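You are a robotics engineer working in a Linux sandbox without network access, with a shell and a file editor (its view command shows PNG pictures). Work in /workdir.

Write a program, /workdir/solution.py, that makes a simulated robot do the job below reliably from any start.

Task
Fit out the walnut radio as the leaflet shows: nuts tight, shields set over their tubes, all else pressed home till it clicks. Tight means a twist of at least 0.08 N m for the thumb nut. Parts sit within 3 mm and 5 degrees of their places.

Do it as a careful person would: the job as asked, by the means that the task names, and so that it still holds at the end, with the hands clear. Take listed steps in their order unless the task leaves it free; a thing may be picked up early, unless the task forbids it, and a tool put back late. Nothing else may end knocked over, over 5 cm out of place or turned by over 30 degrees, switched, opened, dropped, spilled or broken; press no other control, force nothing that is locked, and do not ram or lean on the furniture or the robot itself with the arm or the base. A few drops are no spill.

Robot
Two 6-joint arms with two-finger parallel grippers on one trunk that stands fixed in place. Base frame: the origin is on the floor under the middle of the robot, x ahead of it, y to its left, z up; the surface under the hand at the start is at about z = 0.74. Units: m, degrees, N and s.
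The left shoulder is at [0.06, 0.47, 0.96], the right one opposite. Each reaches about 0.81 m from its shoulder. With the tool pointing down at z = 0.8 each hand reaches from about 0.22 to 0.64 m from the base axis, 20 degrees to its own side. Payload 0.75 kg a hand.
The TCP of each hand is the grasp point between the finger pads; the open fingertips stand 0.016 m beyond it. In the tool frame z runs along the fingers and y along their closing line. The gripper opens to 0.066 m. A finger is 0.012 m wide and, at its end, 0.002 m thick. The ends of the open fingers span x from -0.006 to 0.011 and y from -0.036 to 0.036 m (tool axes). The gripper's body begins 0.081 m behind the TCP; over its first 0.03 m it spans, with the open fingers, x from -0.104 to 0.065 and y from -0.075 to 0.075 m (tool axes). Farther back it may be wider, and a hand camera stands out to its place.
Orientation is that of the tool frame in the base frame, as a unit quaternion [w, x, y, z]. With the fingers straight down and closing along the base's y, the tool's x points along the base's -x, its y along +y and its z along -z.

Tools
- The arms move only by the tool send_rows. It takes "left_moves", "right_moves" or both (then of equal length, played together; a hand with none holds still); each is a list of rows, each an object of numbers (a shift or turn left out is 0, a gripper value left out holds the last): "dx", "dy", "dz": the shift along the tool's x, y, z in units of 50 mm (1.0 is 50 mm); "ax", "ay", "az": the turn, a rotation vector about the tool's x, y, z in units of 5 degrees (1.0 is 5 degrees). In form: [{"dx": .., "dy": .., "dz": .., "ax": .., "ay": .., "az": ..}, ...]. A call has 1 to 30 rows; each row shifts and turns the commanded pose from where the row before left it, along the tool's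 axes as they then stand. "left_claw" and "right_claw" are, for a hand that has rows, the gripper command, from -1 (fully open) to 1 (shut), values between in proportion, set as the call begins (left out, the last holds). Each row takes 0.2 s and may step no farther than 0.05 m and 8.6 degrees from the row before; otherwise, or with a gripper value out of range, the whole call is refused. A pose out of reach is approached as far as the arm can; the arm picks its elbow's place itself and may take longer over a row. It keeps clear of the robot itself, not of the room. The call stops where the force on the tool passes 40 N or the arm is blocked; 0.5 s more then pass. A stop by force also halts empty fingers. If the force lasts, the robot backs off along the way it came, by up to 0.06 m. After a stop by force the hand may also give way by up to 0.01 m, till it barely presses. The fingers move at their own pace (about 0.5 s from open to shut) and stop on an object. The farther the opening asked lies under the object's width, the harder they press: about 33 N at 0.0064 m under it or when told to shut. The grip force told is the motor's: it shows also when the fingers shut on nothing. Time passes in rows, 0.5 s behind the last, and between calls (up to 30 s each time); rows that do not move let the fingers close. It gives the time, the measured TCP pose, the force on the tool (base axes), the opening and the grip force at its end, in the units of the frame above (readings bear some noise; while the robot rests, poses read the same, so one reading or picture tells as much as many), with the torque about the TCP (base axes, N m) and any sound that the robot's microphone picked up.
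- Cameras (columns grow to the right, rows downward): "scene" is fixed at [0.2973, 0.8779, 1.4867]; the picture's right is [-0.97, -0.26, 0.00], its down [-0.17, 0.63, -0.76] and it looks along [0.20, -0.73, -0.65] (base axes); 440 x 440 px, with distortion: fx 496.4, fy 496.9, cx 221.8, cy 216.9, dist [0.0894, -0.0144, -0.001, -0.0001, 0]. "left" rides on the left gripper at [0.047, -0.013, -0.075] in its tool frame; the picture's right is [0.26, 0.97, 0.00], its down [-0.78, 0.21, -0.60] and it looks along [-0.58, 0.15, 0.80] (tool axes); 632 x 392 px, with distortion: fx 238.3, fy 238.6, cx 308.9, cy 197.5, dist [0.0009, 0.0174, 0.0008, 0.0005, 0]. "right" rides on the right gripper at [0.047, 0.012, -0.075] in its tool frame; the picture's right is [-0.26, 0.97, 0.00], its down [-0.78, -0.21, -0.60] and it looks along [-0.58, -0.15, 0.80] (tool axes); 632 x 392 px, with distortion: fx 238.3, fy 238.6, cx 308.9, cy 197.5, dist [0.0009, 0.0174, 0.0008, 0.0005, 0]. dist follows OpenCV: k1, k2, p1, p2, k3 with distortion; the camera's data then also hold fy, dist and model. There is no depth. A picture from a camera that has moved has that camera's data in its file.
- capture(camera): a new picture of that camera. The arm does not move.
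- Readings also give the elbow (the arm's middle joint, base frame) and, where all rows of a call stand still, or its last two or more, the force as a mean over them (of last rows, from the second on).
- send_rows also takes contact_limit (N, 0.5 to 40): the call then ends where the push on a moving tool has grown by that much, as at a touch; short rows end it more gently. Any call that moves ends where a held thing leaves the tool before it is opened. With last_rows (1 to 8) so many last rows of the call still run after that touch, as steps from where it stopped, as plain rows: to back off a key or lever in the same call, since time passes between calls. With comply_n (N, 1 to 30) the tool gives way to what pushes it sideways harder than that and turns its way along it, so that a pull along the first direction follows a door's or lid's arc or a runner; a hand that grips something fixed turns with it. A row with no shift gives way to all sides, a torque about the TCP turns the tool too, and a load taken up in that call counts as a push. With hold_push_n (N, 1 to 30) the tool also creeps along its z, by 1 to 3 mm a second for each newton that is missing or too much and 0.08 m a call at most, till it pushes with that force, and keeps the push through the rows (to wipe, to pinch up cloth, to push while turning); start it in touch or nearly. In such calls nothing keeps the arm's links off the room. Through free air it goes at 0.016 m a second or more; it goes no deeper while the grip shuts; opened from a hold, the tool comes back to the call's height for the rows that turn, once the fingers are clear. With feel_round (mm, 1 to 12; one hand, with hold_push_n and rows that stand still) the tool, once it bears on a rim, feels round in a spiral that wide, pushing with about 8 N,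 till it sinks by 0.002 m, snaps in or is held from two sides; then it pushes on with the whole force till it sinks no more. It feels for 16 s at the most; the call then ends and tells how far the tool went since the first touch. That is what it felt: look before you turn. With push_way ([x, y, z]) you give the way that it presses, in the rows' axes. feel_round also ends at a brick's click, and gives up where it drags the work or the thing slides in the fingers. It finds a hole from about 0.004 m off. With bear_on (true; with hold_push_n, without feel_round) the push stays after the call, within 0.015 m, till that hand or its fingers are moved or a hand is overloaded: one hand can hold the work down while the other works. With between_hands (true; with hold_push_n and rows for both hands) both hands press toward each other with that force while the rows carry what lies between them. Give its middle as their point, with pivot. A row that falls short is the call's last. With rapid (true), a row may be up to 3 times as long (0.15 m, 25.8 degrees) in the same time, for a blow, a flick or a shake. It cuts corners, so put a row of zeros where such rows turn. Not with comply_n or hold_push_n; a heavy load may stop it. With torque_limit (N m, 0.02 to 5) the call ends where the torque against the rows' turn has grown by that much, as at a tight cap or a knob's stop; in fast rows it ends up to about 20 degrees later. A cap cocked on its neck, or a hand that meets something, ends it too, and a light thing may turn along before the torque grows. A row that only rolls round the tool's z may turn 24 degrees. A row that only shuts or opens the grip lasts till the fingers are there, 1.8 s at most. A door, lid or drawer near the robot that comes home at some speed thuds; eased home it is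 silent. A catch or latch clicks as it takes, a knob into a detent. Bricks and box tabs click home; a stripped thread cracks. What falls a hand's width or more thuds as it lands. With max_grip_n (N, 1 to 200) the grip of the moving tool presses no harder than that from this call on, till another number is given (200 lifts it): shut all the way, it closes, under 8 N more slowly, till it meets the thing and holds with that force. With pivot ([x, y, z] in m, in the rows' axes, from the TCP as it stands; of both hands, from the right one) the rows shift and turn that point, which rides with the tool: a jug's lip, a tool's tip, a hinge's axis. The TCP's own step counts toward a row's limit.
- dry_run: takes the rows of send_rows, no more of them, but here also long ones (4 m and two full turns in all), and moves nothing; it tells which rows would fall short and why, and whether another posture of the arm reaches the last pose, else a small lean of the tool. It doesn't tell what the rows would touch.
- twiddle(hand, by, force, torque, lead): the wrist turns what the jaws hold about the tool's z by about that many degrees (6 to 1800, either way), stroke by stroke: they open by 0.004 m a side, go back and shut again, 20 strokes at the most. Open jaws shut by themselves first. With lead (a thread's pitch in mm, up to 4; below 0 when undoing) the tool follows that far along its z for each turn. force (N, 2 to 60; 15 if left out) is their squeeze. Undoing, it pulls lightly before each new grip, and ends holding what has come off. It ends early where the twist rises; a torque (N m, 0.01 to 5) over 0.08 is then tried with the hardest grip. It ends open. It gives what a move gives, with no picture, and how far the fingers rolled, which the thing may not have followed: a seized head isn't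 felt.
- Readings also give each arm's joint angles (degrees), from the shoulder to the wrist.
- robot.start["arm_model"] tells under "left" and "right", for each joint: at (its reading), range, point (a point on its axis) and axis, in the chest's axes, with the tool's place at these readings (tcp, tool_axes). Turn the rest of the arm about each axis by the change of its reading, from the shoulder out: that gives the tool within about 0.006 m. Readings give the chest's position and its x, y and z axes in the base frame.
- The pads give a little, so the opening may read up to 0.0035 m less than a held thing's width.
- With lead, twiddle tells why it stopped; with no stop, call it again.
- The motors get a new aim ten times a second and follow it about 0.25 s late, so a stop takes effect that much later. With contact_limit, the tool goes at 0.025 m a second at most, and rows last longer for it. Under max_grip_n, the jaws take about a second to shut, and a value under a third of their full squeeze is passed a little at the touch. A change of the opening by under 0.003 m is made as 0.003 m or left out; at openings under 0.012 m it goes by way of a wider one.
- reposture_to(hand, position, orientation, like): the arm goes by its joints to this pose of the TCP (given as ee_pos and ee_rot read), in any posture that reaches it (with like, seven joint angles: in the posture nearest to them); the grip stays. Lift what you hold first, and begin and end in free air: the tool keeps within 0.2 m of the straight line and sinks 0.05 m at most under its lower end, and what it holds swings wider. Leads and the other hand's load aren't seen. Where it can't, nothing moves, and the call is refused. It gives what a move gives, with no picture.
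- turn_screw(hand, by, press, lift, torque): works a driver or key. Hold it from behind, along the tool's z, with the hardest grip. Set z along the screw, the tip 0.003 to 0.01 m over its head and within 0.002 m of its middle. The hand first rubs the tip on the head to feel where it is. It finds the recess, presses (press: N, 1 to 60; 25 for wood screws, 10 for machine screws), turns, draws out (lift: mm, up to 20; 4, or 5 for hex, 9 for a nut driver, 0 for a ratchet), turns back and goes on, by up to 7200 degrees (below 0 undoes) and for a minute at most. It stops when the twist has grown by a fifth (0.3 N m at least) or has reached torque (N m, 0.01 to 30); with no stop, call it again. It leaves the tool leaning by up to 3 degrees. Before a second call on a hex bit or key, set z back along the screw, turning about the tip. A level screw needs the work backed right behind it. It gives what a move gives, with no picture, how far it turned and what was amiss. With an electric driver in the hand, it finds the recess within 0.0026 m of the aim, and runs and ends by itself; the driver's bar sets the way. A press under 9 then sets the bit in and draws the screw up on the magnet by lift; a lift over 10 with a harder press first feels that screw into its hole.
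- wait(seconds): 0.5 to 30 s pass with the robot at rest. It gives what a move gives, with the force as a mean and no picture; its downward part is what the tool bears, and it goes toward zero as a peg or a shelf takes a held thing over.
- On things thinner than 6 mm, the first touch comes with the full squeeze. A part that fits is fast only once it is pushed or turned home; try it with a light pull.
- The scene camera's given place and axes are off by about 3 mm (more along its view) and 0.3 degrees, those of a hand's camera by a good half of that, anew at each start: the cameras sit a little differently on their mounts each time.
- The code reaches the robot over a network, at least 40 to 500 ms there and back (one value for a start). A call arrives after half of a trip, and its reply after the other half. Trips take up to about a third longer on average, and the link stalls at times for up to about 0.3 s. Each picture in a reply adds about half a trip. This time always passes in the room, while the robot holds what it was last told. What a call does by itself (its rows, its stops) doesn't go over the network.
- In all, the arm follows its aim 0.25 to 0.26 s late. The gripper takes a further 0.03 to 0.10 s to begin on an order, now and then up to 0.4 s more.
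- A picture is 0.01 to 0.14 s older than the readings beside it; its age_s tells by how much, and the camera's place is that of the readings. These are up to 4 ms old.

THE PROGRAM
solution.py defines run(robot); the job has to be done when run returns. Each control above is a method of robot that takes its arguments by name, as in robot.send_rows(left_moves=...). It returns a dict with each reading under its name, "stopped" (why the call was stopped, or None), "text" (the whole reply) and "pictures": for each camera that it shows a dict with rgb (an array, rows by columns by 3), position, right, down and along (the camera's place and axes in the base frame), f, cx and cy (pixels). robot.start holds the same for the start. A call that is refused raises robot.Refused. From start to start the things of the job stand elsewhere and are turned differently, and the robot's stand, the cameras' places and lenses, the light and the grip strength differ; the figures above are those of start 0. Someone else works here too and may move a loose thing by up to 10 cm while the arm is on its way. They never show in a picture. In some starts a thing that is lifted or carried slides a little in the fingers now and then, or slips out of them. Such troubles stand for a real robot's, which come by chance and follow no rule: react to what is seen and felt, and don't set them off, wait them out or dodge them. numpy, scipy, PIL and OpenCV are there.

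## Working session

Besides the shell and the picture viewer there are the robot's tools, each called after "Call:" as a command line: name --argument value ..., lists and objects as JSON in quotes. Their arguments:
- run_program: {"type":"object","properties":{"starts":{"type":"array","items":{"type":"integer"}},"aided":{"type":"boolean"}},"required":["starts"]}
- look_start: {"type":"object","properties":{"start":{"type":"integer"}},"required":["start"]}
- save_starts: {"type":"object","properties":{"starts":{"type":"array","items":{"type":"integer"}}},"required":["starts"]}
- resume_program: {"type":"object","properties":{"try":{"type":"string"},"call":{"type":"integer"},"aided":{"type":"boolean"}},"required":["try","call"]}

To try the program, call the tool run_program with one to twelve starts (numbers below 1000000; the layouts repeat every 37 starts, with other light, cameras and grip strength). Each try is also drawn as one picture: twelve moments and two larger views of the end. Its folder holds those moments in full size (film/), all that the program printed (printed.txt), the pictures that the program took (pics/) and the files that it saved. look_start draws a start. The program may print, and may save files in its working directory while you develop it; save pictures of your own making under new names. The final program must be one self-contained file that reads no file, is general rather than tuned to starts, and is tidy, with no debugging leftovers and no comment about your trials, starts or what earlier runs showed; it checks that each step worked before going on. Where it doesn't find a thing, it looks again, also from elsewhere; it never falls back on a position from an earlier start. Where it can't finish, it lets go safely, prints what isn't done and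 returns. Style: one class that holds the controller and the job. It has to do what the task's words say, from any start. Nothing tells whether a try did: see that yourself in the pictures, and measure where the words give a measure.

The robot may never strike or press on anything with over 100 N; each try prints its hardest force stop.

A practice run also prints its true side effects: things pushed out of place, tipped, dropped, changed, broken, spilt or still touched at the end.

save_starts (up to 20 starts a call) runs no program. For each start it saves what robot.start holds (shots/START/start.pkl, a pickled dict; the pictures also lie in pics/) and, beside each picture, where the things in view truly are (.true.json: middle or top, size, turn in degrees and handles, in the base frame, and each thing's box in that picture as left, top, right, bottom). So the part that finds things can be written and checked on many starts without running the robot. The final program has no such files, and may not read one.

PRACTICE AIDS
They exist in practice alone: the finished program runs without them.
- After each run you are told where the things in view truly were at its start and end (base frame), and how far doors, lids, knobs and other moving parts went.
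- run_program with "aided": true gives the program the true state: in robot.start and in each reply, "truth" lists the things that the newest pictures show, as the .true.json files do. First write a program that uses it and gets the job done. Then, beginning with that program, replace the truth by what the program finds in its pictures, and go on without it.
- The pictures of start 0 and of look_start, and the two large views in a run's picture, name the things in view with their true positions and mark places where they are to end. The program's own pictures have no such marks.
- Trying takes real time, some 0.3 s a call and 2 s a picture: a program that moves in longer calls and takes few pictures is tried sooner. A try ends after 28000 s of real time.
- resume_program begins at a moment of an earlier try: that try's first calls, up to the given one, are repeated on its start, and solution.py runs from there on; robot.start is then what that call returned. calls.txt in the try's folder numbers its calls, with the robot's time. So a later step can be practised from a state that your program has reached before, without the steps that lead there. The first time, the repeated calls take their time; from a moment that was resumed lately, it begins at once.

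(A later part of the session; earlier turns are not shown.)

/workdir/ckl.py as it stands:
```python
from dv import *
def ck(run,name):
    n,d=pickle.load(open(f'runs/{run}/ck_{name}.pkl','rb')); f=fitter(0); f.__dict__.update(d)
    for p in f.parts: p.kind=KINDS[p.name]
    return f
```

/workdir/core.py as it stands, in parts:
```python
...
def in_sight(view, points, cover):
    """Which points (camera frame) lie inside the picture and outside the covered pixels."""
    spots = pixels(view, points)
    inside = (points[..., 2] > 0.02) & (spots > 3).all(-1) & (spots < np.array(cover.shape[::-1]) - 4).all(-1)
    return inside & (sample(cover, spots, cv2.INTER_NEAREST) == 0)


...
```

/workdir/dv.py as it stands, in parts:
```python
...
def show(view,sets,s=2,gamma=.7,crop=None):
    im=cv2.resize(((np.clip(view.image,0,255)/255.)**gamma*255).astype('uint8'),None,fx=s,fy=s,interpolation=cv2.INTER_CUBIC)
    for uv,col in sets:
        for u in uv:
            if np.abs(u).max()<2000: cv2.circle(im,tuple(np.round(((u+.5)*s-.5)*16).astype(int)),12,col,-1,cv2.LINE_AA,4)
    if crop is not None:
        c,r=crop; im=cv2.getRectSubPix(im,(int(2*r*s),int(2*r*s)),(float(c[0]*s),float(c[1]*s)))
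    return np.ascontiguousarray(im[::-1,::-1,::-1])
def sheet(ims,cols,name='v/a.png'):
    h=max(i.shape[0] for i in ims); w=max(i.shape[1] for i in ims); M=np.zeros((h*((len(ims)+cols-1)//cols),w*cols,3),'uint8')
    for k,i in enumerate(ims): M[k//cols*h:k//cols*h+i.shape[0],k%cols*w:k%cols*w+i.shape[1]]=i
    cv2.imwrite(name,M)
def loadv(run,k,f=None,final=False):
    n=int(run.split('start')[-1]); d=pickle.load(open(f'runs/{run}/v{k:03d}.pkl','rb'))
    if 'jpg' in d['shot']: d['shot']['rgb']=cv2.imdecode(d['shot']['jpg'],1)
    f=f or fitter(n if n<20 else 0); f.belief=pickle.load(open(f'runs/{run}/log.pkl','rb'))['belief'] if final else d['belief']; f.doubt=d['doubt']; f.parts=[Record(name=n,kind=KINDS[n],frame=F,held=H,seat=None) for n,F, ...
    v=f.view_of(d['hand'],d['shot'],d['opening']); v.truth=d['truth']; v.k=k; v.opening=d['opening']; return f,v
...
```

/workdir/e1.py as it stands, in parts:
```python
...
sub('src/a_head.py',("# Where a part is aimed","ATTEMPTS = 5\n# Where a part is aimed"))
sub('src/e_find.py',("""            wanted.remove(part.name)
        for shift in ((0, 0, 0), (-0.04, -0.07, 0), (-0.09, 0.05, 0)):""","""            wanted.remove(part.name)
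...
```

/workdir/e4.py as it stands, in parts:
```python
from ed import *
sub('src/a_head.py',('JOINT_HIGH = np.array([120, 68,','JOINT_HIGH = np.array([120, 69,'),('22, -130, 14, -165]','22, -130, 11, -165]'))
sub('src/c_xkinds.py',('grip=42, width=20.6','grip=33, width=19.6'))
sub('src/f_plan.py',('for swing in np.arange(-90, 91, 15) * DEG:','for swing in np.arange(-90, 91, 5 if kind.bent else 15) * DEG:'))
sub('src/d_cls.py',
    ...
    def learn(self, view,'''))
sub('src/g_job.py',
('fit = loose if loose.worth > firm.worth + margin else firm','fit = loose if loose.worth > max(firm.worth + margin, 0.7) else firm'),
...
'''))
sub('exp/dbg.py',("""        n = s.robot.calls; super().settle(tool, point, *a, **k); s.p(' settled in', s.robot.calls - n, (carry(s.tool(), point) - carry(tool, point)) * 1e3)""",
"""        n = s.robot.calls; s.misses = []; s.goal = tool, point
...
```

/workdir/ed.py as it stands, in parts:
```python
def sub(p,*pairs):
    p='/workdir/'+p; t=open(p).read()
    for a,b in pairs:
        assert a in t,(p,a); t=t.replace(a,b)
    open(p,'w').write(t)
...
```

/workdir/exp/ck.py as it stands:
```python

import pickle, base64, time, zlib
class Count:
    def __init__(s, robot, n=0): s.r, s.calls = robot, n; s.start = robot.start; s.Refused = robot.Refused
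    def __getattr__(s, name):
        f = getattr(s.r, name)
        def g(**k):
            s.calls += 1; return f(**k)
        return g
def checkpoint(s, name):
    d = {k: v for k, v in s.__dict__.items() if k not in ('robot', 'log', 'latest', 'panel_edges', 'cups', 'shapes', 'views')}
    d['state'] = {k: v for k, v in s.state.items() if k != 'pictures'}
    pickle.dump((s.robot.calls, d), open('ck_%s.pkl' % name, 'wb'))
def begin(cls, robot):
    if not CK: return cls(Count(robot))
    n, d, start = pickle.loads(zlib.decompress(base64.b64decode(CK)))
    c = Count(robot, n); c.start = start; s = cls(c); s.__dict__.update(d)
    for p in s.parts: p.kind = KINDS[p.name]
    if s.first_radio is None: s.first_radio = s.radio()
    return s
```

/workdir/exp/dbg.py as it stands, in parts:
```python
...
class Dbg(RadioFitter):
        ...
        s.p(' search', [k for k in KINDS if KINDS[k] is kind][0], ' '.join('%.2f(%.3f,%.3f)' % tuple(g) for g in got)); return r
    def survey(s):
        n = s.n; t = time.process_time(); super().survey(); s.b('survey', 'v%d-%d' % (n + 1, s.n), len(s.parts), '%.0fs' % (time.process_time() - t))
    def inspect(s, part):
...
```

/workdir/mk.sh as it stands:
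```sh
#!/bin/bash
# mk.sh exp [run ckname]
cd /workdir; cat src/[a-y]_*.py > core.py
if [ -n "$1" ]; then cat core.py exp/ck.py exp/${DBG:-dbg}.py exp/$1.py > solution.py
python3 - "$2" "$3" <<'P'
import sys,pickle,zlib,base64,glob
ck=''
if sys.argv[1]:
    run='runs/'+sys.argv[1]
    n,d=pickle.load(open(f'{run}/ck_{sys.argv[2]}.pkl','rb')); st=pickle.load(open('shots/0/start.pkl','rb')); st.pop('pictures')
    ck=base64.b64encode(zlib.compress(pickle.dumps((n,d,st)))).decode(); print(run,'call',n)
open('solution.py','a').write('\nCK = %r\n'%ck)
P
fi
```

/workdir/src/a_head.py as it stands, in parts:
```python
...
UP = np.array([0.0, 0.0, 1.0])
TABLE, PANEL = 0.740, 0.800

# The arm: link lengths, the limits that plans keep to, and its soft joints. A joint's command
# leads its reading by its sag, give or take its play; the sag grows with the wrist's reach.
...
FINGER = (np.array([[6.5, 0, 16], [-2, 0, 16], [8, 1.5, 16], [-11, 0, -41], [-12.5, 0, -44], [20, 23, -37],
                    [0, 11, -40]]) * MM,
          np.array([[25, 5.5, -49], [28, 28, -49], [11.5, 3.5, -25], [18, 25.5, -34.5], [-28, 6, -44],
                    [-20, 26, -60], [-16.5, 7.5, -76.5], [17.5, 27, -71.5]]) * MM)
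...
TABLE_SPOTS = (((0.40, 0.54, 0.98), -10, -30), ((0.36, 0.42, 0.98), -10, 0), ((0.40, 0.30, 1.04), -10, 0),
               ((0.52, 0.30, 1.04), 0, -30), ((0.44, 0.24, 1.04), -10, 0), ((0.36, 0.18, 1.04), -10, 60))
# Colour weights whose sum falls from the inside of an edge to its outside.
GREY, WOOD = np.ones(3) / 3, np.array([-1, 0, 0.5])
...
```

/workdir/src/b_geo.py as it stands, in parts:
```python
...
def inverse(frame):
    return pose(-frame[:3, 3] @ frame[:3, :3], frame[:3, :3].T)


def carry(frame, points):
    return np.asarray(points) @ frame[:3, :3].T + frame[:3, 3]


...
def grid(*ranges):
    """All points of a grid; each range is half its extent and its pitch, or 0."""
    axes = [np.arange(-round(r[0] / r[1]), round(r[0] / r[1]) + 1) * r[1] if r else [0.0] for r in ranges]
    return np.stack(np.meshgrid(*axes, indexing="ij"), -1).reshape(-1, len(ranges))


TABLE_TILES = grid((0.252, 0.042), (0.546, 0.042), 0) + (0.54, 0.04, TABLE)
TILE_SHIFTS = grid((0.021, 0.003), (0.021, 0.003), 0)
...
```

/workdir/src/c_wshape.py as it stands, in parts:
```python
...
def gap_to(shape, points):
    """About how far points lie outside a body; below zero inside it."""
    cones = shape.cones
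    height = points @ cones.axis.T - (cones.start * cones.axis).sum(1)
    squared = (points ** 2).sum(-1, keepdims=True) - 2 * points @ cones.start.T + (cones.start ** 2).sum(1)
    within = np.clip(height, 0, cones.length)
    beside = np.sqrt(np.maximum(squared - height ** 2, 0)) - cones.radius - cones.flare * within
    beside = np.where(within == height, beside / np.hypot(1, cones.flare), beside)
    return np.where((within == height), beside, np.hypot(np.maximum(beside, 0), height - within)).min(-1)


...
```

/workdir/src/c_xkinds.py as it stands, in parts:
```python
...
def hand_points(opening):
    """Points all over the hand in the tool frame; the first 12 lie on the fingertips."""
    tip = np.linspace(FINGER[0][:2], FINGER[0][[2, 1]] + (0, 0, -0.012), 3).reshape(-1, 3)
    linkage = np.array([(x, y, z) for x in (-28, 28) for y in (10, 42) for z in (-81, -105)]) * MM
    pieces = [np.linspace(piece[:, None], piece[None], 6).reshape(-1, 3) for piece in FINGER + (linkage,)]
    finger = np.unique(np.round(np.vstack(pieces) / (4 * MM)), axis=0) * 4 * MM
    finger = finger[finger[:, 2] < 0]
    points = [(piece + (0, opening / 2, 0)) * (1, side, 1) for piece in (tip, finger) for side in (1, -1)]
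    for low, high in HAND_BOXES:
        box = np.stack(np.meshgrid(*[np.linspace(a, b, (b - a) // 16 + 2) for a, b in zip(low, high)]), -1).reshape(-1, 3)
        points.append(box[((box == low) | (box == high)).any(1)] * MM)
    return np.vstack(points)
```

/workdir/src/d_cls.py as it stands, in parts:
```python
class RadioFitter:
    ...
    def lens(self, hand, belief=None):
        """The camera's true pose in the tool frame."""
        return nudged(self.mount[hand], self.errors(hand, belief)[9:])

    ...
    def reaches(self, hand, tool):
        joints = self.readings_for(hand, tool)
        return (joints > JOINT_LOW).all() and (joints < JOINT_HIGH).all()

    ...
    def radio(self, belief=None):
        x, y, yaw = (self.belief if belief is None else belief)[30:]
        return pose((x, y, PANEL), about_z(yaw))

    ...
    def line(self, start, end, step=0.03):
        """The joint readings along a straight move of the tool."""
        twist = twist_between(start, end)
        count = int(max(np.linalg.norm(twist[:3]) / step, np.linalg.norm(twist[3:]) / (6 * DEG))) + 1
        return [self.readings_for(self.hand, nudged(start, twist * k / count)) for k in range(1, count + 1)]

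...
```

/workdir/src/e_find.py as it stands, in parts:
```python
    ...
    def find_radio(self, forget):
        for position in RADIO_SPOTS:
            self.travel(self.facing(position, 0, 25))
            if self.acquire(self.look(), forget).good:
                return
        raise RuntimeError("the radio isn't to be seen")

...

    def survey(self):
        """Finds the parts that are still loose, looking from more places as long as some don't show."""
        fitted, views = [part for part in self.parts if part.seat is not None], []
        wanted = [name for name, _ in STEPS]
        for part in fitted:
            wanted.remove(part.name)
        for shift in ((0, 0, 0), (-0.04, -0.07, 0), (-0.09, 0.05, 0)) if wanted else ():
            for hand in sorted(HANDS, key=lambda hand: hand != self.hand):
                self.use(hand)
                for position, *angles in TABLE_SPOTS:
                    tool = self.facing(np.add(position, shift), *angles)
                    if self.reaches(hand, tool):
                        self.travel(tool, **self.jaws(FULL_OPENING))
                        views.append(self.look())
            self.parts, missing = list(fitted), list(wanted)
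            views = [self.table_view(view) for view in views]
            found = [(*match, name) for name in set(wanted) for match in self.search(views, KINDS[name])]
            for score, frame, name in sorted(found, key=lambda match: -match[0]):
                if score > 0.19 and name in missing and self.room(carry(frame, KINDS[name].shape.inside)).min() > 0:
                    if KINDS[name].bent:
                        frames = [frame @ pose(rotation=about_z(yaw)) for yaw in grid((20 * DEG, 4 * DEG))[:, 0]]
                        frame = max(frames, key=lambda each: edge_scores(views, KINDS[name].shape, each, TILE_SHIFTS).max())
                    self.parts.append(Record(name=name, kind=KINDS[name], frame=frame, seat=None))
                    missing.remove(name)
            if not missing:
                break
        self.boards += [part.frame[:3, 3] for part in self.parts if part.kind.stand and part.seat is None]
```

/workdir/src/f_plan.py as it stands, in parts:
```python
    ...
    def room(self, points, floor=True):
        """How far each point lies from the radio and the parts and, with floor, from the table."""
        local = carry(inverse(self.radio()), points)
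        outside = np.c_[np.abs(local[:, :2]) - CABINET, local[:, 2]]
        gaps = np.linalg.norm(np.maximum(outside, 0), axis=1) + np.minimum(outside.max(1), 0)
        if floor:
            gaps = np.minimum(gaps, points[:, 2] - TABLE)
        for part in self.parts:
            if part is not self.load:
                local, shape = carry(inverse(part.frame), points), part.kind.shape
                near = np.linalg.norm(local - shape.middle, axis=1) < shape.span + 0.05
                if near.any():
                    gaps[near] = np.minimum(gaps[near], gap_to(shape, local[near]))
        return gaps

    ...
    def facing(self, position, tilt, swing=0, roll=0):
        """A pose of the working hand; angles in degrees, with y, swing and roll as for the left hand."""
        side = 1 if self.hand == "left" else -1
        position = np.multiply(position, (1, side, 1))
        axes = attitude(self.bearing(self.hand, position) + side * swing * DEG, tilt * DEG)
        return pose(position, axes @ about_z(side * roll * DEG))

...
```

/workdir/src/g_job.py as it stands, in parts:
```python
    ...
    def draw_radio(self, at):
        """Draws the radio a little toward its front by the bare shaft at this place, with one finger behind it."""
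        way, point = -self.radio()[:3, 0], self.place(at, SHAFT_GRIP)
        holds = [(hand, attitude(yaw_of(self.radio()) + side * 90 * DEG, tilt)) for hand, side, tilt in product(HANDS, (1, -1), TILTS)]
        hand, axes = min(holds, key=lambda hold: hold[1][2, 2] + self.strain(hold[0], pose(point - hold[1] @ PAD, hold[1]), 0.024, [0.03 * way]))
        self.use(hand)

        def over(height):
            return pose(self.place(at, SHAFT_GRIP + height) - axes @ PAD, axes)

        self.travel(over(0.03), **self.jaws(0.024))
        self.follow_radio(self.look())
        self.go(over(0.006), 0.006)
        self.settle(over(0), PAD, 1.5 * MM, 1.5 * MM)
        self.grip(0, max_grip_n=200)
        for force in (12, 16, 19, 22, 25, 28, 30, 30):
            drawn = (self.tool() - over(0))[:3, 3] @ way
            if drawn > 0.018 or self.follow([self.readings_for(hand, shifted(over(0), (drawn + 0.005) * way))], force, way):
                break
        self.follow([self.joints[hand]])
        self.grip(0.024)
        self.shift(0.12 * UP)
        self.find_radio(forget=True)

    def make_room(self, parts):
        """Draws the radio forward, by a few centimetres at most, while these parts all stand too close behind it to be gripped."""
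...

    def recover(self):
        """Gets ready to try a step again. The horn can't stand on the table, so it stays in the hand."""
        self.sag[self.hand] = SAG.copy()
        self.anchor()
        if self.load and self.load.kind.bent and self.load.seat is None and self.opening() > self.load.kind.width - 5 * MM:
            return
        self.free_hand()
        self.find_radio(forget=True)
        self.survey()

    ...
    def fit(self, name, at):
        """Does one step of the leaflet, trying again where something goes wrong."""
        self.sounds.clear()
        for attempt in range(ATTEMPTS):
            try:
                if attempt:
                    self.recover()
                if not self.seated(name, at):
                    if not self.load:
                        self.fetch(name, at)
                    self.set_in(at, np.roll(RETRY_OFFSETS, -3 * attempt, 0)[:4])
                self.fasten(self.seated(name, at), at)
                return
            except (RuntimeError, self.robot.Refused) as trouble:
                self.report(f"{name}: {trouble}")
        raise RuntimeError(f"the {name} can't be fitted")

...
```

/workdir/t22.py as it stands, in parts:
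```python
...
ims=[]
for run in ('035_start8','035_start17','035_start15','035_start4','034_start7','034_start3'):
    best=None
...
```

```bash
cd /workdir; cp -r src old/src6; cat ed.py; cat > e5.py <<'E'
from ed import *
sub('src/b_geo.py',("TABLE_TILES = grid((0.252, 0.042), (0.546, 0.042), 0)","TABLE_TILES = grid((0.294, 0.042), (0.588, 0.042), 0)"))
sub('src/c_wshape.py',("""    within = np.clip(height, 0, cones.length)
    beside = np.sqrt(np.maximum(squared - height ** 2, 0)) - cones.radius - cones.flare * within
    beside = np.where(within == height, beside / np.hypot(1, cones.flare), beside)
    return np.where((within == height), beside, np.hypot(np.maximum(beside, 0), height - within)).min(-1)
""","""    out, within = np.sqrt(np.maximum(squared - height ** 2, 0)) - cones.radius, np.clip(height, 0, cones.length)
    nearest = np.clip((height + cones.flare * out) / (1 + cones.flare ** 2), 0, cones.length)
    wall = np.hypot(out - cones.flare * nearest, height - nearest)
    return np.where(out > cones.flare * within, wall, np.where(within == height, -wall, np.abs(height - within))).min(-1)
"""))
sub('src/c_xkinds.py',("    pieces = [np.linspace(piece[:, None], piece[None], 6).reshape(-1, 3) for piece in FINGER + (linkage,)]\n",
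"    wedge = np.vstack([FINGER[0], FINGER[0][5] * (-1, 1, 1)])\n    pieces = [np.linspace(piece[:, None], piece[None], 6).reshape(-1, 3) for piece in (wedge, FINGER[1], linkage)]\n"))
sub('src/a_head.py',("TABLE, PANEL = 0.740, 0.800\n","TABLE, PANEL = 0.740, 0.800\nSTAND_FRONT, STAND_TOP = 0.18, 0.83\n"))
sub('src/f_plan.py',("""with floor, from the table.\"\"\"""","""with floor, from the table and the robot's stand.\"\"\""""),
("            gaps = np.minimum(gaps, points[:, 2] - TABLE)\n","            gaps = np.min([gaps, points[:, 2] - TABLE, np.maximum(points[:, 0] - STAND_FRONT, points[:, 2] - STAND_TOP)], 0)\n"))
E
python3 e5.py; ./mk.sh; cat > cov2.py <<'E'
from ckl import *
f=ck('035_start17','00'); _,v=loadv('035_start17',165); _,vr=loadv('035_start17',171)
X,Y=np.meshgrid(np.arange(.86,.22,-.005),np.arange(.65,-.57,-.005),indexing='ij'); cells=np.stack([X,Y,0*X+TABLE],-1).reshape(-1,3)
S=0; ims=[]
import sys
for shift in eval(sys.argv[1]):
    for hand,vv in (('left',v),('right',vr)):
        f.hand=hand; n=0
        for position,*angles in TABLE_SPOTS:
            tool=f.facing(np.add(position,shift),*angles)
            if not f.reaches(hand,tool): continue
            n+=1
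            C=tool@f.lens(hand); Ci=inverse(C); ok=np.linalg.norm(cells-C[:3,3],axis=1)<.55
            for d in ((0,0,.025),(.02,0,0),(-.02,0,0),(0,.02,0),(0,-.02,0)): ok&=in_sight(vv,carry(Ci,cells+d),vv.fingers)
            p=cells+(C[:3,3]-cells)*(.06/(C[2,3]-TABLE)); L=carry(inverse(f.radio()),p); ok&=~((np.abs(L[:,0])<.11)&(np.abs(L[:,1])<.165))
            S=S+ok
        print(shift,hand,n)
    im=cv2.applyColorMap((np.minimum(S,5)*51).astype('uint8').reshape(X.shape),cv2.COLORMAP_VIRIDIS); im=cv2.resize(im,None,fx=2.5,fy=2.5,interpolation=0)
    for a in np.arange(.3,.9,.1): r=int((.86-a)/.002); cv2.line(im,(0,r),(999,r),(255,255,255)); cv2.putText(im,'%.1f'%a,(2,r-2),0,.4,(255,255,255))
    for a in np.arange(-.5,.7,.1): r=int((.65-a)/.002); cv2.line(im,(r,0),(r,999),(255,255,255)); cv2.putText(im,'%.1f'%a,(r+2,12),0,.4,(255,255,255))
    ims.append(im)
sheet(ims,2)
E
python3 cov2.py "((0,0,0),(-.04,-.07,0),(-.09,.05,0))"
```

```text
def sub(p,*pairs):
    p='/workdir/'+p; t=open(p).read()
    for a,b in pairs:
        assert a in t,(p,a); t=t.replace(a,b)
    open(p,'w').write(t)
def cut(p,a,b,new):
    p='/workdir/'+p; t=open(p).read(); i=t.index(a); j=t.index(b,i) if b else len(t); open(p,'w').write(t[:i]+new+t[j:])
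(0, 0, 0) left 6
(0, 0, 0) right 6
(-0.04, -0.07, 0) left 6
(-0.04, -0.07, 0) right 6
(-0.09, 0.05, 0) left 6
(-0.09, 0.05, 0) right 6
```

View /workdir/v/a.png

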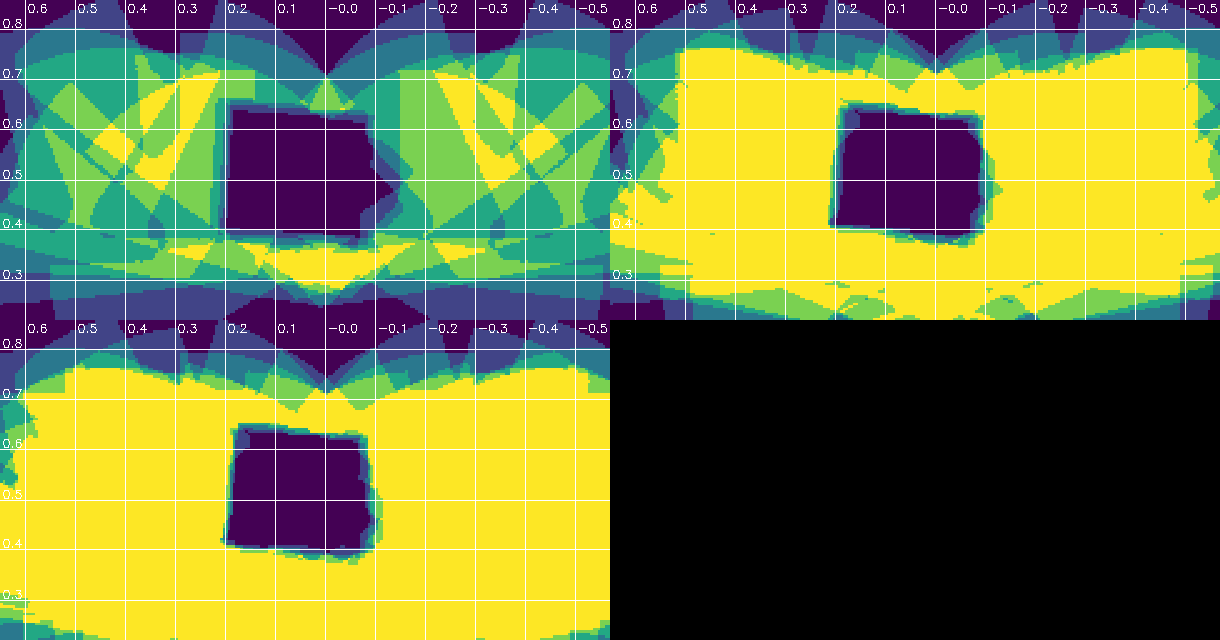

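```bash
cd /workdir; python3 cov2.py "((0,0,0),(-.07,-.05,0),(.07,.04,-0.01))"; cat > e6.py <<'E'
from ed import *
sub('src/e_find.py',("    def survey(self):\n","    def survey(self, rounds=1):\n"),
('''"""Finds the parts that are still loose, looking from more places as long as some don't show."""''','''"""Finds the parts that are still loose in so many rounds of looks, and in more as long as some don't show."""'''),
("for shift in ((0, 0, 0), (-0.04, -0.07, 0), (-0.09, 0.05, 0)) if wanted else ():","for count, shift in enumerate(SURVEY_SHIFTS if wanted else (), 1):"),
("            self.parts, missing = list(fitted), list(wanted)\n","            if count < min(rounds, len(SURVEY_SHIFTS)):\n                continue\n            self.parts, missing = list(fitted), list(wanted)\n"))
sub('src/a_head.py',("# Colour weights whose","SURVEY_SHIFTS = ((0, 0, 0), (-0.07, -0.05, 0), (0.07, 0.04, -0.01))\n# Colour weights whose"))
sub('src/g_job.py',("    def recover(self):","    def recover(self, attempt):"),("        self.find_radio(forget=True)\n        self.survey()\n","        self.find_radio(forget=True)\n        self.survey(attempt)\n"),("self.recover()","self.recover(attempt)"))
sub('exp/dbg.py',("def survey(s):","def survey(s, *a):"),("super().survey()","super().survey(*a)"))
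E
python3 e6.py; ./mk.sh; cat pl2.py
```

```text
(0, 0, 0) left 6
(0, 0, 0) right 6
(-0.07, -0.05, 0) left 6
(-0.07, -0.05, 0) right 6
(0.07, 0.04, -0.01) left 5
(0.07, 0.04, -0.01) right 5
from ckl import *
import sys
def sim(f):
    out=[]
    for name,at in STEPS:
        parts=[p for p in f.parts if p.name==name and p.seat is None]; k=KINDS[name]; goal=f.place(at,k.home)
        p=f.plan_carry(parts,goal); t=''
        if p.cost>12 and not k.bent:
            r=f.plan_relay(parts,goal)
            if r.cost+3<p.cost: p=r; t='r'
        if p.cost<np.inf: out.append('%s%s%s%.0f/%.0f'%(name[0],p.hold.hand[0].upper(),t,p.cost,p.hold.tilt/DEG)); part=p.part
        else: out.append(name[0]+'--'); part=parts[0]
        f.seat(part,at,k.home)
    return ' '.join(out)
if __name__=='__main__':
    for run in sys.argv[1:]: print(run,sim(ck(run,'00')),flush=True)
```

View /workdir/v/a.png

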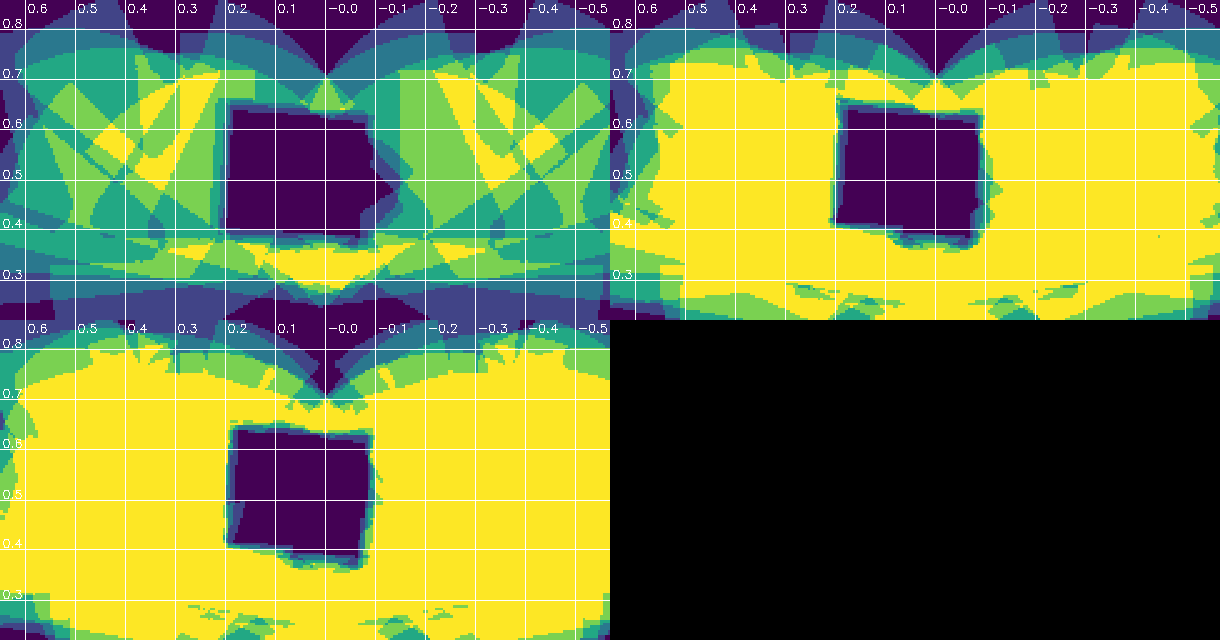

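```bash
cd /workdir; python3 pl2.py 033_start0 033_start14 033_start2 034_start7 034_start5 035_start8 035_start15 035_start17; ./mk.sh f1
```

```text
033_start0 nR2/24 nR1/16 tL8/48 tL6/40 tL5/32 tL4/24 sL6/40 sL5/32 yL6/28 gL6/20 rL4/16 dL0/12 dR6/44 kR2/24 kR1/12 dR3/32 hR16/64
033_start14 nR0/12 nR0/8 tR7/44 tLr14/0 tL10/52 tL7/40 sL25/56 sL7/44 yL11/52 gL9/40 rL7/40 dR5/40 dR3/24 kR0/8 kR1/8 dR1/24 hR11/32
033_start2 nR0/12 nR0/0 tL7/40 tL5/32 tL3/20 tL3/12 sL4/28 sL4/16 yL5/20 gL5/12 rL4/16 dR7/44 dR3/28 kR1/8 k-- dR1/16 hR17/64
034_start7 nR0/12 nR0/12 tL7/40 tL4/28 tL3/20 tL2/12 sL4/24 sL3/16 yL5/20 gL6/20 rL7/36 dR6/44 dR3/28 kR2/16 k-- dR1/20 hR18/60
034_start5 nR1/16 nR1/8 tL8/44 tL5/36 tL4/24 tL3/16 sL5/32 sL4/24 yL6/24 gL6/16 rL6/32 dL1/16 dR4/36 kR1/16 kR1/8 dR2/24 hR13/52
035_start8 nR0/8 nR0/0 tL6/40 tL4/28 tL3/20 tL2/12 sL4/24 sL3/16 yL5/20 gL5/12 rL5/20 dR7/44 dR3/28 kR1/8 kR1/8 dR1/16 hR15/56
035_start15 nR2/24 nR1/12 tL10/52 tL7/44 tL5/32 tL4/24 sL7/44 sL5/32 yL7/32 gL5/24 rL4/20 dRr0/0 dR5/36 kR1/20 kR1/24 dR3/32 hR22/60
035_start17 nR0/16 nR0/4 tL6/40 tL5/28 tL3/20 tL3/12 sL4/24 sL4/20 yL5/20 gL4/12 rL4/20 dR9/52 dR4/32 kR1/16 kR1/4 dR1/20 hR19/64
```

Call:
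run_program --starts '[6,9,10,11,12,13,16,17]' --aided true

```text
start 6: the program ran to its end; ended at 1867 s after 779 calls; force stops 0; side effects: none; picture: runs/036_start6/film.png
truly, at the start (base frame, m): walnut radio middle [0.512, 0.057, 0.78], turned -90.0 degrees; tube shield middle [0.592, 0.262, 0.79], turned -89.0 degrees; tube shield middle [0.636, 0.368, 0.79], turned -129.0 degrees; thumb nut middle [0.592, -0.241, 0.747], turned -100.0 degrees; thumb nut middle [0.503, -0.374, 0.747], turned -92.0 degrees; radio tube middle [0.409, 0.337, 0.791], turned -73.0 degrees; radio tube middle [0.476, 0.358, 0.791], turned -73.0 degrees; radio tube middle [0.43, 0.271, 0.791], turned -73.0 degrees; radio tube middle [0.497, 0.291, 0.791], turned -73.0 degrees; red coil middle [0.703, 0.445, 0.771], turned -56.0 degrees; green coil middle [0.436, 0.446, 0.771], turned -86.0 degrees; yellow coil middle [0.526, 0.478, 0.771], turned -119.0 degrees; tuning dial middle [0.362, -0.179, 0.752], turned -58.0 degrees; tuning dial middle [0.37, -0.299, 0.752], turned -122.0 degrees; small knob middle [0.431, -0.192, 0.752], turned -92.0 degrees; small knob middle [0.502, -0.249, 0.752], turned -109.0 degrees
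truly, at the end (base frame, m): walnut radio middle [0.514, 0.057, 0.78], turned -89.0 degrees; tube shield middle [0.578, 0.18, 0.85], turned -112.0 degrees; tube shield middle [0.579, 0.117, 0.85], turned -168.0 degrees; thumb nut middle [0.511, -0.031, 0.815], turned -68.0 degrees; thumb nut middle [0.512, -0.081, 0.815], turned -73.0 degrees; radio tube middle [0.581, -0.006, 0.845], turned -132.0 degrees; radio tube middle [0.58, 0.056, 0.845], turned -119.0 degrees; red coil middle [0.512, 0.149, 0.831], turned -89.0 degrees; green coil middle [0.513, 0.087, 0.831], turned -138.0 degrees; yellow coil middle [0.514, 0.025, 0.831], turned 166.0 degrees; tuning dial middle [0.446, 0.171, 0.813], turned 14.0 degrees; tuning dial middle [0.447, 0.096, 0.813], turned -155.0 degrees; small knob middle [0.449, -0.054, 0.813], turned -82.0 degrees; small knob middle [0.448, 0.011, 0.813], turned -85.0 degrees; horn driver middle [0.582, -0.067, 0.823], turned -88.0 degrees; horn middle [0.542, -0.068, 0.922], turned -89.0 degrees
done 17 survey v13-24 17 64s;slid v73 tube -0,-0,-3;miss driver;miss horn;slid v193 horn 0,-1,-4

start 9: the program ran to its end; ended at 1777 s after 797 calls; force stops 0; side effects: none; picture: runs/036_start9/film.png
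truly, at the start (base frame, m): walnut radio middle [0.5, 0.057, 0.78], turned -98.0 degrees; tube shield middle [0.562, 0.276, 0.79], turned -96.0 degrees; tube shield middle [0.622, 0.397, 0.79], turned -99.0 degrees; thumb nut middle [0.559, -0.282, 0.747], turned -59.0 degrees; radio tube middle [0.422, 0.376, 0.791], turned -99.0 degrees; radio tube middle [0.492, 0.365, 0.791], turned -99.0 degrees; radio tube middle [0.412, 0.306, 0.791], turned -99.0 degrees; radio tube middle [0.481, 0.296, 0.791], turned -99.0 degrees; red coil middle [0.634, 0.464, 0.771], turned -105.0 degrees; green coil middle [0.372, 0.467, 0.771], turned -120.0 degrees; yellow coil middle [0.484, 0.475, 0.771], turned -103.0 degrees; tuning dial middle [0.369, -0.18, 0.752], turned -97.0 degrees; tuning dial middle [0.492, -0.284, 0.752], turned -82.0 degrees; small knob middle [0.491, -0.158, 0.752], turned -87.0 degrees; small knob middle [0.515, -0.209, 0.752], turned -74.0 degrees; horn driver middle [0.613, -0.174, 0.763], turned -78.0 degrees
truly, at the end (base frame, m): walnut radio middle [0.501, 0.057, 0.78], turned -97.0 degrees; tube shield middle [0.583, 0.17, 0.85], turned -135.0 degrees; tube shield middle [0.575, 0.108, 0.85], turned -142.0 degrees; thumb nut middle [0.486, -0.029, 0.815], turned -31.0 degrees; thumb nut middle [0.48, -0.079, 0.815], turned -36.0 degrees; radio tube middle [0.559, -0.014, 0.845], turned -164.0 degrees; radio tube middle [0.567, 0.047, 0.845], turned -146.0 degrees; red coil middle [0.513, 0.149, 0.831], turned -140.0 degrees; green coil middle [0.505, 0.087, 0.831], turned -160.0 degrees; yellow coil middle [0.497, 0.026, 0.831], turned -179.0 degrees; tuning dial middle [0.45, 0.18, 0.813], turned -22.0 degrees; small knob middle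 [0.422, -0.043, 0.813], turned -88.0 degrees; small knob middle [0.43, 0.021, 0.813], turned -51.0 degrees; horn driver middle [0.551, -0.075, 0.823], turned -68.0 degrees; horn middle [0.512, -0.069, 0.921], turned -99.0 degrees; tube block middle [0.449, 0.337, 0.748], turned -99.0 degrees
done 17 survey v14-25 17 58s;set down dial;>> 722 pop

start 10: the program ran to its end; ended at 2254 s after 878 calls; force stops 0; side effects: none; picture: runs/036_start10/film.png
truly, at the start (base frame, m): walnut radio middle [0.547, 0.054, 0.78], turned -85.0 degrees; tube shield middle [0.554, 0.328, 0.79], turned -78.0 degrees; tube shield middle [0.639, 0.321, 0.79], turned -102.0 degrees; thumb nut middle [0.57, -0.273, 0.747], turned -82.0 degrees; thumb nut middle [0.578, -0.35, 0.747], turned -115.0 degrees; radio tube middle [0.396, 0.363, 0.791], turned -99.0 degrees; radio tube middle [0.465, 0.352, 0.791], turned -99.0 degrees; radio tube middle [0.384, 0.294, 0.791], turned -99.0 degrees; radio tube middle [0.453, 0.282, 0.791], turned -99.0 degrees; red coil middle [0.711, 0.323, 0.771], turned -122.0 degrees; green coil middle [0.391, 0.441, 0.771], turned -54.0 degrees; yellow coil middle [0.464, 0.453, 0.771], turned -92.0 degrees; tuning dial middle [0.373, -0.107, 0.752], turned -103.0 degrees; tuning dial middle [0.407, -0.304, 0.752], turned -65.0 degrees; small knob middle [0.443, -0.173, 0.752], turned -87.0 degrees; small knob middle [0.498, -0.178, 0.752], turned -72.0 degrees
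truly, at the end (base frame, m): walnut radio middle [0.552, 0.054, 0.78], turned -83.0 degrees; tube shield middle [0.603, 0.183, 0.85], turned -105.0 degrees; tube shield middle [0.61, 0.122, 0.85], turned -150.0 degrees; thumb nut middle [0.558, -0.034, 0.815], turned -88.0 degrees; thumb nut middle [0.565, -0.084, 0.815], turned -128.0 degrees; radio tube middle [0.625, -0.001, 0.845], turned -156.0 degrees; radio tube middle [0.617, 0.06, 0.845], turned -155.0 degrees; red coil middle [0.54, 0.145, 0.831], turned -144.0 degrees; green coil middle [0.548, 0.084, 0.831], turned -119.0 degrees; yellow coil middle [0.555, 0.022, 0.831], turned -177.0 degrees; tuning dial middle [0.472, 0.16, 0.813], turned -63.0 degrees; small knob middle [0.5, -0.063, 0.813], turned -78.0 degrees; small knob middle [0.492, 0.001, 0.813], turned -58.0 degrees; horn driver middle [0.632, -0.062, 0.823], turned -106.0 degrees; horn middle [0.593, -0.065, 0.922], turned -85.0 degrees; tube block middle [0.423, 0.323, 0.748], turned -98.0 degrees
done 17 survey v12-23 17 60s;TROUBLE 175 nut: it isn't where it was seen;survey v45-56 17 54s;slid v76 tube 1,-3,-2;miss tube;slid v200 driver 1,-2,-3;slid v205 horn 1,-2,-1;>> 788 pop;>> 865 pop

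start 11: the program ran to its end; ended at 1723 s after 795 calls; force stops 0; side effects: none; picture: runs/036_start11/film.png
truly, at the start (base frame, m): walnut radio middle [0.531, 0.036, 0.78], turned -92.0 degrees; tube shield middle [0.617, 0.288, 0.79], turned -73.0 degrees; tube shield middle [0.646, 0.389, 0.79], turned -109.0 degrees; thumb nut middle [0.569, -0.301, 0.747], turned -85.0 degrees; thumb nut middle [0.562, -0.372, 0.747], turned -70.0 degrees; radio tube middle [0.367, 0.343, 0.791], turned -65.0 degrees; radio tube middle [0.43, 0.373, 0.791], turned -65.0 degrees; radio tube middle [0.397, 0.28, 0.791], turned -65.0 degrees; radio tube middle [0.46, 0.31, 0.791], turned -65.0 degrees; red coil middle [0.726, 0.359, 0.771], turned -59.0 degrees; green coil middle [0.552, 0.356, 0.771], turned -112.0 degrees; yellow coil middle [0.535, 0.49, 0.771], turned -88.0 degrees; tuning dial middle [0.318, -0.119, 0.752], turned -52.0 degrees; tuning dial middle [0.459, -0.32, 0.752], turned -99.0 degrees; small knob middle [0.554, -0.181, 0.752], turned -92.0 degrees; small knob middle [0.466, -0.227, 0.752], turned -85.0 degrees
truly, at the end (base frame, m): walnut radio middle [0.533, 0.036, 0.78], turned -91.0 degrees; tube shield middle [0.601, 0.156, 0.85], turned -99.0 degrees; tube shield middle [0.6, 0.093, 0.85], turned -122.0 degrees; thumb nut middle [0.527, -0.052, 0.815], turned -64.0 degrees; thumb nut middle [0.526, -0.102, 0.815], turned -12.0 degrees; radio tube middle [0.597, -0.029, 0.845], turned -48.0 degrees; radio tube middle [0.599, 0.033, 0.845], turned -36.0 degrees; red coil middle [0.535, 0.128, 0.831], turned -85.0 degrees; green coil middle [0.534, 0.066, 0.831], turned -125.0 degrees; yellow coil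 middle [0.532, 0.004, 0.831], turned -90.0 degrees; tuning dial middle [0.47, 0.153, 0.813], turned -38.0 degrees; tuning dial middle [0.468, 0.078, 0.813], turned -22.0 degrees; small knob middle [0.464, -0.072, 0.813], turned -122.0 degrees; small knob middle [0.466, -0.007, 0.813], turned -67.0 degrees; horn driver middle [0.596, -0.09, 0.823], turned -60.0 degrees; horn middle [0.556, -0.09, 0.922], turned -91.0 degrees
done 17 survey v13-24 17 60s;slid v90 tube 0,-1,-4;miss driver;slid v192 horn -0,1,-5

start 12: the program ran to its end; ended at 2100 s after 810 calls; force stops 0; side effects: none; picture: runs/036_start12/film.png
truly, at the start (base frame, m): walnut radio middle [0.551, 0.052, 0.78], turned -84.0 degrees; tube shield middle [0.661, 0.273, 0.79], turned -92.0 degrees; tube shield middle [0.532, 0.344, 0.79], turned -81.0 degrees; thumb nut middle [0.613, -0.279, 0.747], turned -74.0 degrees; thumb nut middle [0.577, -0.377, 0.747], turned -105.0 degrees; radio tube middle [0.38, 0.351, 0.791], turned -82.0 degrees; radio tube middle [0.45, 0.361, 0.791], turned -82.0 degrees; radio tube middle [0.39, 0.282, 0.791], turned -82.0 degrees; radio tube middle [0.459, 0.291, 0.791], turned -82.0 degrees; red coil middle [0.629, 0.44, 0.771], turned -109.0 degrees; green coil middle [0.415, 0.459, 0.771], turned -62.0 degrees; yellow coil middle [0.507, 0.461, 0.771], turned -124.0 degrees; tuning dial middle [0.462, -0.191, 0.752], turned -102.0 degrees; tuning dial middle [0.486, -0.285, 0.752], turned -93.0 degrees; small knob middle [0.541, -0.167, 0.752], turned -60.0 degrees; small knob middle [0.546, -0.258, 0.752], turned -118.0 degrees
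truly, at the end (base frame, m): walnut radio middle [0.553, 0.051, 0.78], turned -83.0 degrees; tube shield middle [0.61, 0.118, 0.85], turned -136.0 degrees; tube shield middle [0.603, 0.18, 0.85], turned -114.0 degrees; thumb nut middle [0.56, -0.037, 0.815], turned -23.0 degrees; thumb nut middle [0.567, -0.086, 0.815], turned -64.0 degrees; radio tube middle [0.627, -0.004, 0.845], turned -137.0 degrees; radio tube middle [0.619, 0.058, 0.845], turned -139.0 degrees; red coil middle [0.541, 0.142, 0.831], turned -121.0 degrees; green coil middle [0.549, 0.081, 0.831], turned -128.0 degrees; yellow coil middle [0.557, 0.019, 0.831], turned 150.0 degrees; tuning dial middle [0.473, 0.157, 0.813], turned -35.0 degrees; tuning dial middle [0.482, 0.082, 0.813], turned -18.0 degrees; small knob middle [0.493, -0.002, 0.813], turned -60.0 degrees; small knob middle [0.502, -0.066, 0.813], turned -100.0 degrees; horn driver middle [0.635, -0.064, 0.823], turned -116.0 degrees; horn middle [0.595, -0.068, 0.922], turned -84.0 degrees
done 17 survey v12-23 17 57s;slid v61 tube -1,-3,-2;slid v83 tube -0,-0,-3

start 13: the program ran to its end; ended at 1870 s after 834 calls; force stops 0; side effects: none; picture: runs/036_start13/film.png
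truly, at the start (base frame, m): walnut radio middle [0.537, 0.044, 0.78], turned -88.0 degrees; tube shield middle [0.656, 0.263, 0.79], turned -119.0 degrees; tube shield middle [0.722, 0.349, 0.79], turned -106.0 degrees; thumb nut middle [0.526, -0.27, 0.747], turned -90.0 degrees; thumb nut middle [0.42, -0.335, 0.747], turned -77.0 degrees; radio tube middle [0.425, 0.327, 0.791], turned -84.0 degrees; radio tube middle [0.494, 0.333, 0.791], turned -84.0 degrees; radio tube middle [0.432, 0.257, 0.791], turned -84.0 degrees; radio tube middle [0.501, 0.264, 0.791], turned -84.0 degrees; red coil middle [0.601, 0.452, 0.771], turned -86.0 degrees; green coil middle [0.362, 0.422, 0.771], turned -57.0 degrees; yellow coil middle [0.469, 0.459, 0.771], turned -91.0 degrees; tuning dial middle [0.336, -0.085, 0.752], turned -89.0 degrees; tuning dial middle [0.476, -0.203, 0.752], turned -99.0 degrees; small knob middle [0.572, -0.174, 0.752], turned -88.0 degrees; small knob middle [0.541, -0.226, 0.752], turned -98.0 degrees
truly, at the end (base frame, m): walnut radio middle [0.539, 0.045, 0.78], turned -88.0 degrees; tube shield middle [0.604, 0.107, 0.85], turned -149.0 degrees; tube shield middle [0.602, 0.169, 0.85], turned -140.0 degrees; thumb nut middle [0.539, -0.044, 0.815], turned -90.0 degrees; radio tube middle [0.608, -0.017, 0.845], turned -141.0 degrees; radio tube middle [0.605, 0.045, 0.845], turned -142.0 degrees; red coil middle [0.536, 0.136, 0.831], turned -103.0 degrees; green coil middle [0.538, 0.075, 0.831], turned -28.0 degrees; tuning dial middle [0.469, 0.157, 0.813], turned -63.0 degrees; tuning dial middle [0.472, 0.082, 0.813], turned -34.0 degrees; small knob middle [0.477, -0.068, 0.813], turned -82.0 degrees; horn middle [0.57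, -0.08, 0.921], turned -88.0 degrees; tube block middle [0.461, 0.295, 0.748], turned -85.0 degrees
done 17 survey v12-23 17 61s;TROUBLE 159 nut: it isn't where it was seen;survey v43-54 17 54s;slid v73 tube 1,-4,-2;miss knob;miss knob;miss knob;slid v199 driver 1,-1,-3;miss horn;slid v208 horn 1,-1,-4;>> 762 pop

start 16: the program ran to its end; ended at 1871 s after 839 calls; force stops 0; side effects: none; picture: runs/036_start16/film.png
truly, at the start (base frame, m): walnut radio middle [0.54, 0.136, 0.78], turned -90.0 degrees; tube shield middle [0.623, 0.365, 0.79], turned -90.0 degrees; tube shield middle [0.672, 0.454, 0.79], turned -115.0 degrees; thumb nut middle [0.543, -0.187, 0.747], turned -65.0 degrees; thumb nut middle [0.54, -0.265, 0.747], turned -104.0 degrees; radio tube middle [0.482, 0.456, 0.791], turned -93.0 degrees; radio tube middle [0.552, 0.452, 0.791], turned -93.0 degrees; radio tube middle [0.478, 0.386, 0.791], turned -93.0 degrees; radio tube middle [0.548, 0.382, 0.791], turned -93.0 degrees; red coil middle [0.735, 0.533, 0.771], turned -105.0 degrees; green coil middle [0.385, 0.427, 0.771], turned -55.0 degrees; yellow coil middle [0.408, 0.542, 0.771], turned -109.0 degrees; tuning dial middle [0.378, -0.043, 0.752], turned -105.0 degrees; tuning dial middle [0.334, -0.162, 0.752], turned -125.0 degrees; small knob middle [0.475, -0.095, 0.752], turned -102.0 degrees; small knob middle [0.528, -0.076, 0.752], turned -92.0 degrees
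truly, at the end (base frame, m): walnut radio middle [0.539, 0.134, 0.78], turned -90.0 degrees; tube shield middle [0.606, 0.256, 0.85], turned -130.0 degrees; tube shield middle [0.605, 0.194, 0.85], turned -150.0 degrees; thumb nut middle [0.535, 0.046, 0.815], turned -29.0 degrees; thumb nut middle [0.535, -0.004, 0.815], turned -19.0 degrees; radio tube middle [0.605, 0.131, 0.845], turned -153.0 degrees; radio tube middle [0.605, 0.069, 0.845], turned -149.0 degrees; red coil middle [0.539, 0.226, 0.831], turned -155.0 degrees; green coil middle [0.539, 0.164, 0.831], turned -64.0 degrees; yellow coil middle [0.539, 0.102, 0.831], turned -173.0 degrees; tuning dial middle [0.473, 0.249, 0.813], turned -91.0 degrees; tuning dial middle [0.473, 0.174, 0.813], turned -53.0 degrees; small knob middle [0.473, 0.089, 0.813], turned -45.0 degrees; small knob middle [0.473, 0.024, 0.813], turned -82.0 degrees; horn driver middle [0.605, 0.008, 0.823], turned -103.0 degrees; horn middle [0.643, -0.001, 0.923], turned 77.0 degrees
done 16 survey v11-22 17 64s;slid v25 nut 4,3,1;>> 166 stopped in row 8 (right hand): the held thing left the tool;;TROUBLE 167 nut: stopped in row 8 (right hand): the held thing left the ;survey v43-54 17 55s;slid v171 dial 3,4,-1;miss driver;slid v200 driver 1,-2,-5;miss horn;slid v209 horn -0,1,-3;miss horn;miss horn;miss horn;TROUBLE 811 horn: it won't go into its place;TROUBLE 827 horn: it is out of reach;survey v218-217 17 0s;TROUBLE 832 horn: it is out of reach;survey v219-218 17 0s;TROUBLE 835 horn: it is out of reach;survey v220-219 17 0s;TROUBLE 838 horn: it is out of reach;GAVE UP the horn can't be fitted

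start 17: the program ran to its end; ended at 1866 s after 817 calls; force stops 0; side effects: none; picture: runs/036_start17/film.png
truly, at the start (base frame, m): walnut radio middle [0.496, 0.05, 0.78], turned -94.0 degrees; tube shield middle [0.551, 0.304, 0.79], turned -72.0 degrees; tube shield middle [0.648, 0.332, 0.79], turned -91.0 degrees; thumb nut middle [0.567, -0.288, 0.747], turned -67.0 degrees; thumb nut middle [0.464, -0.379, 0.747], turned -103.0 degrees; radio tube middle [0.391, 0.358, 0.791], turned -79.0 degrees; radio tube middle [0.46, 0.371, 0.791], turned -79.0 degrees; radio tube middle [0.404, 0.289, 0.791], turned -79.0 degrees; radio tube middle [0.473, 0.302, 0.791], turned -79.0 degrees; red coil middle [0.628, 0.445, 0.771], turned -99.0 degrees; green coil middle [0.46, 0.443, 0.771], turned -77.0 degrees; yellow coil middle [0.555, 0.432, 0.771], turned -77.0 degrees; tuning dial middle [0.391, -0.205, 0.752], turned -87.0 degrees; tuning dial middle [0.465, -0.311, 0.752], turned -93.0 degrees; small knob middle [0.466, -0.153, 0.752], turned -95.0 degrees; small knob middle [0.501, -0.202, 0.752], turned -92.0 degrees
truly, at the end (base frame, m): walnut radio middle [0.497, 0.05, 0.78], turned -93.0 degrees; tube shield middle [0.569, 0.168, 0.85], turned -99.0 degrees; tube shield middle [0.566, 0.106, 0.85], turned -129.0 degrees; thumb nut middle [0.488, -0.038, 0.815], turned -58.0 degrees; thumb nut middle [0.486, -0.088, 0.815], turned -72.0 degrees; radio tube middle [0.56, -0.018, 0.845], turned -142.0 degrees; radio tube middle [0.563, 0.044, 0.845], turned -127.0 degrees; red coil middle [0.502, 0.141, 0.831], turned -135.0 degrees; green coil middle [0.499, 0.08, 0.831], turned -100.0 degrees; yellow coil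 middle [0.495, 0.018, 0.831], turned -119.0 degrees; tuning dial middle [0.433, 0.093, 0.813], turned -114.0 degrees; tuning dial middle [0.438, 0.168, 0.813], turned -115.0 degrees; small knob middle [0.425, -0.057, 0.813], turned -114.0 degrees; small knob middle [0.429, 0.008, 0.813], turned -71.0 degrees; horn driver middle [0.556, -0.079, 0.823], turned -70.0 degrees; horn middle [0.517, -0.075, 0.922], turned -96.0 degrees
done 17 survey v14-25 17 49s;TROUBLE 60 nut: it isn't where it was seen;survey v28-39 17 50s;slid v74 tube 1,-7,-1;slid v149 red coil -2,-5,-1;slid v188 knob 0,-1,5;slid v202 horn 2,6,-4;slid v203 horn 1,-3,-4
```

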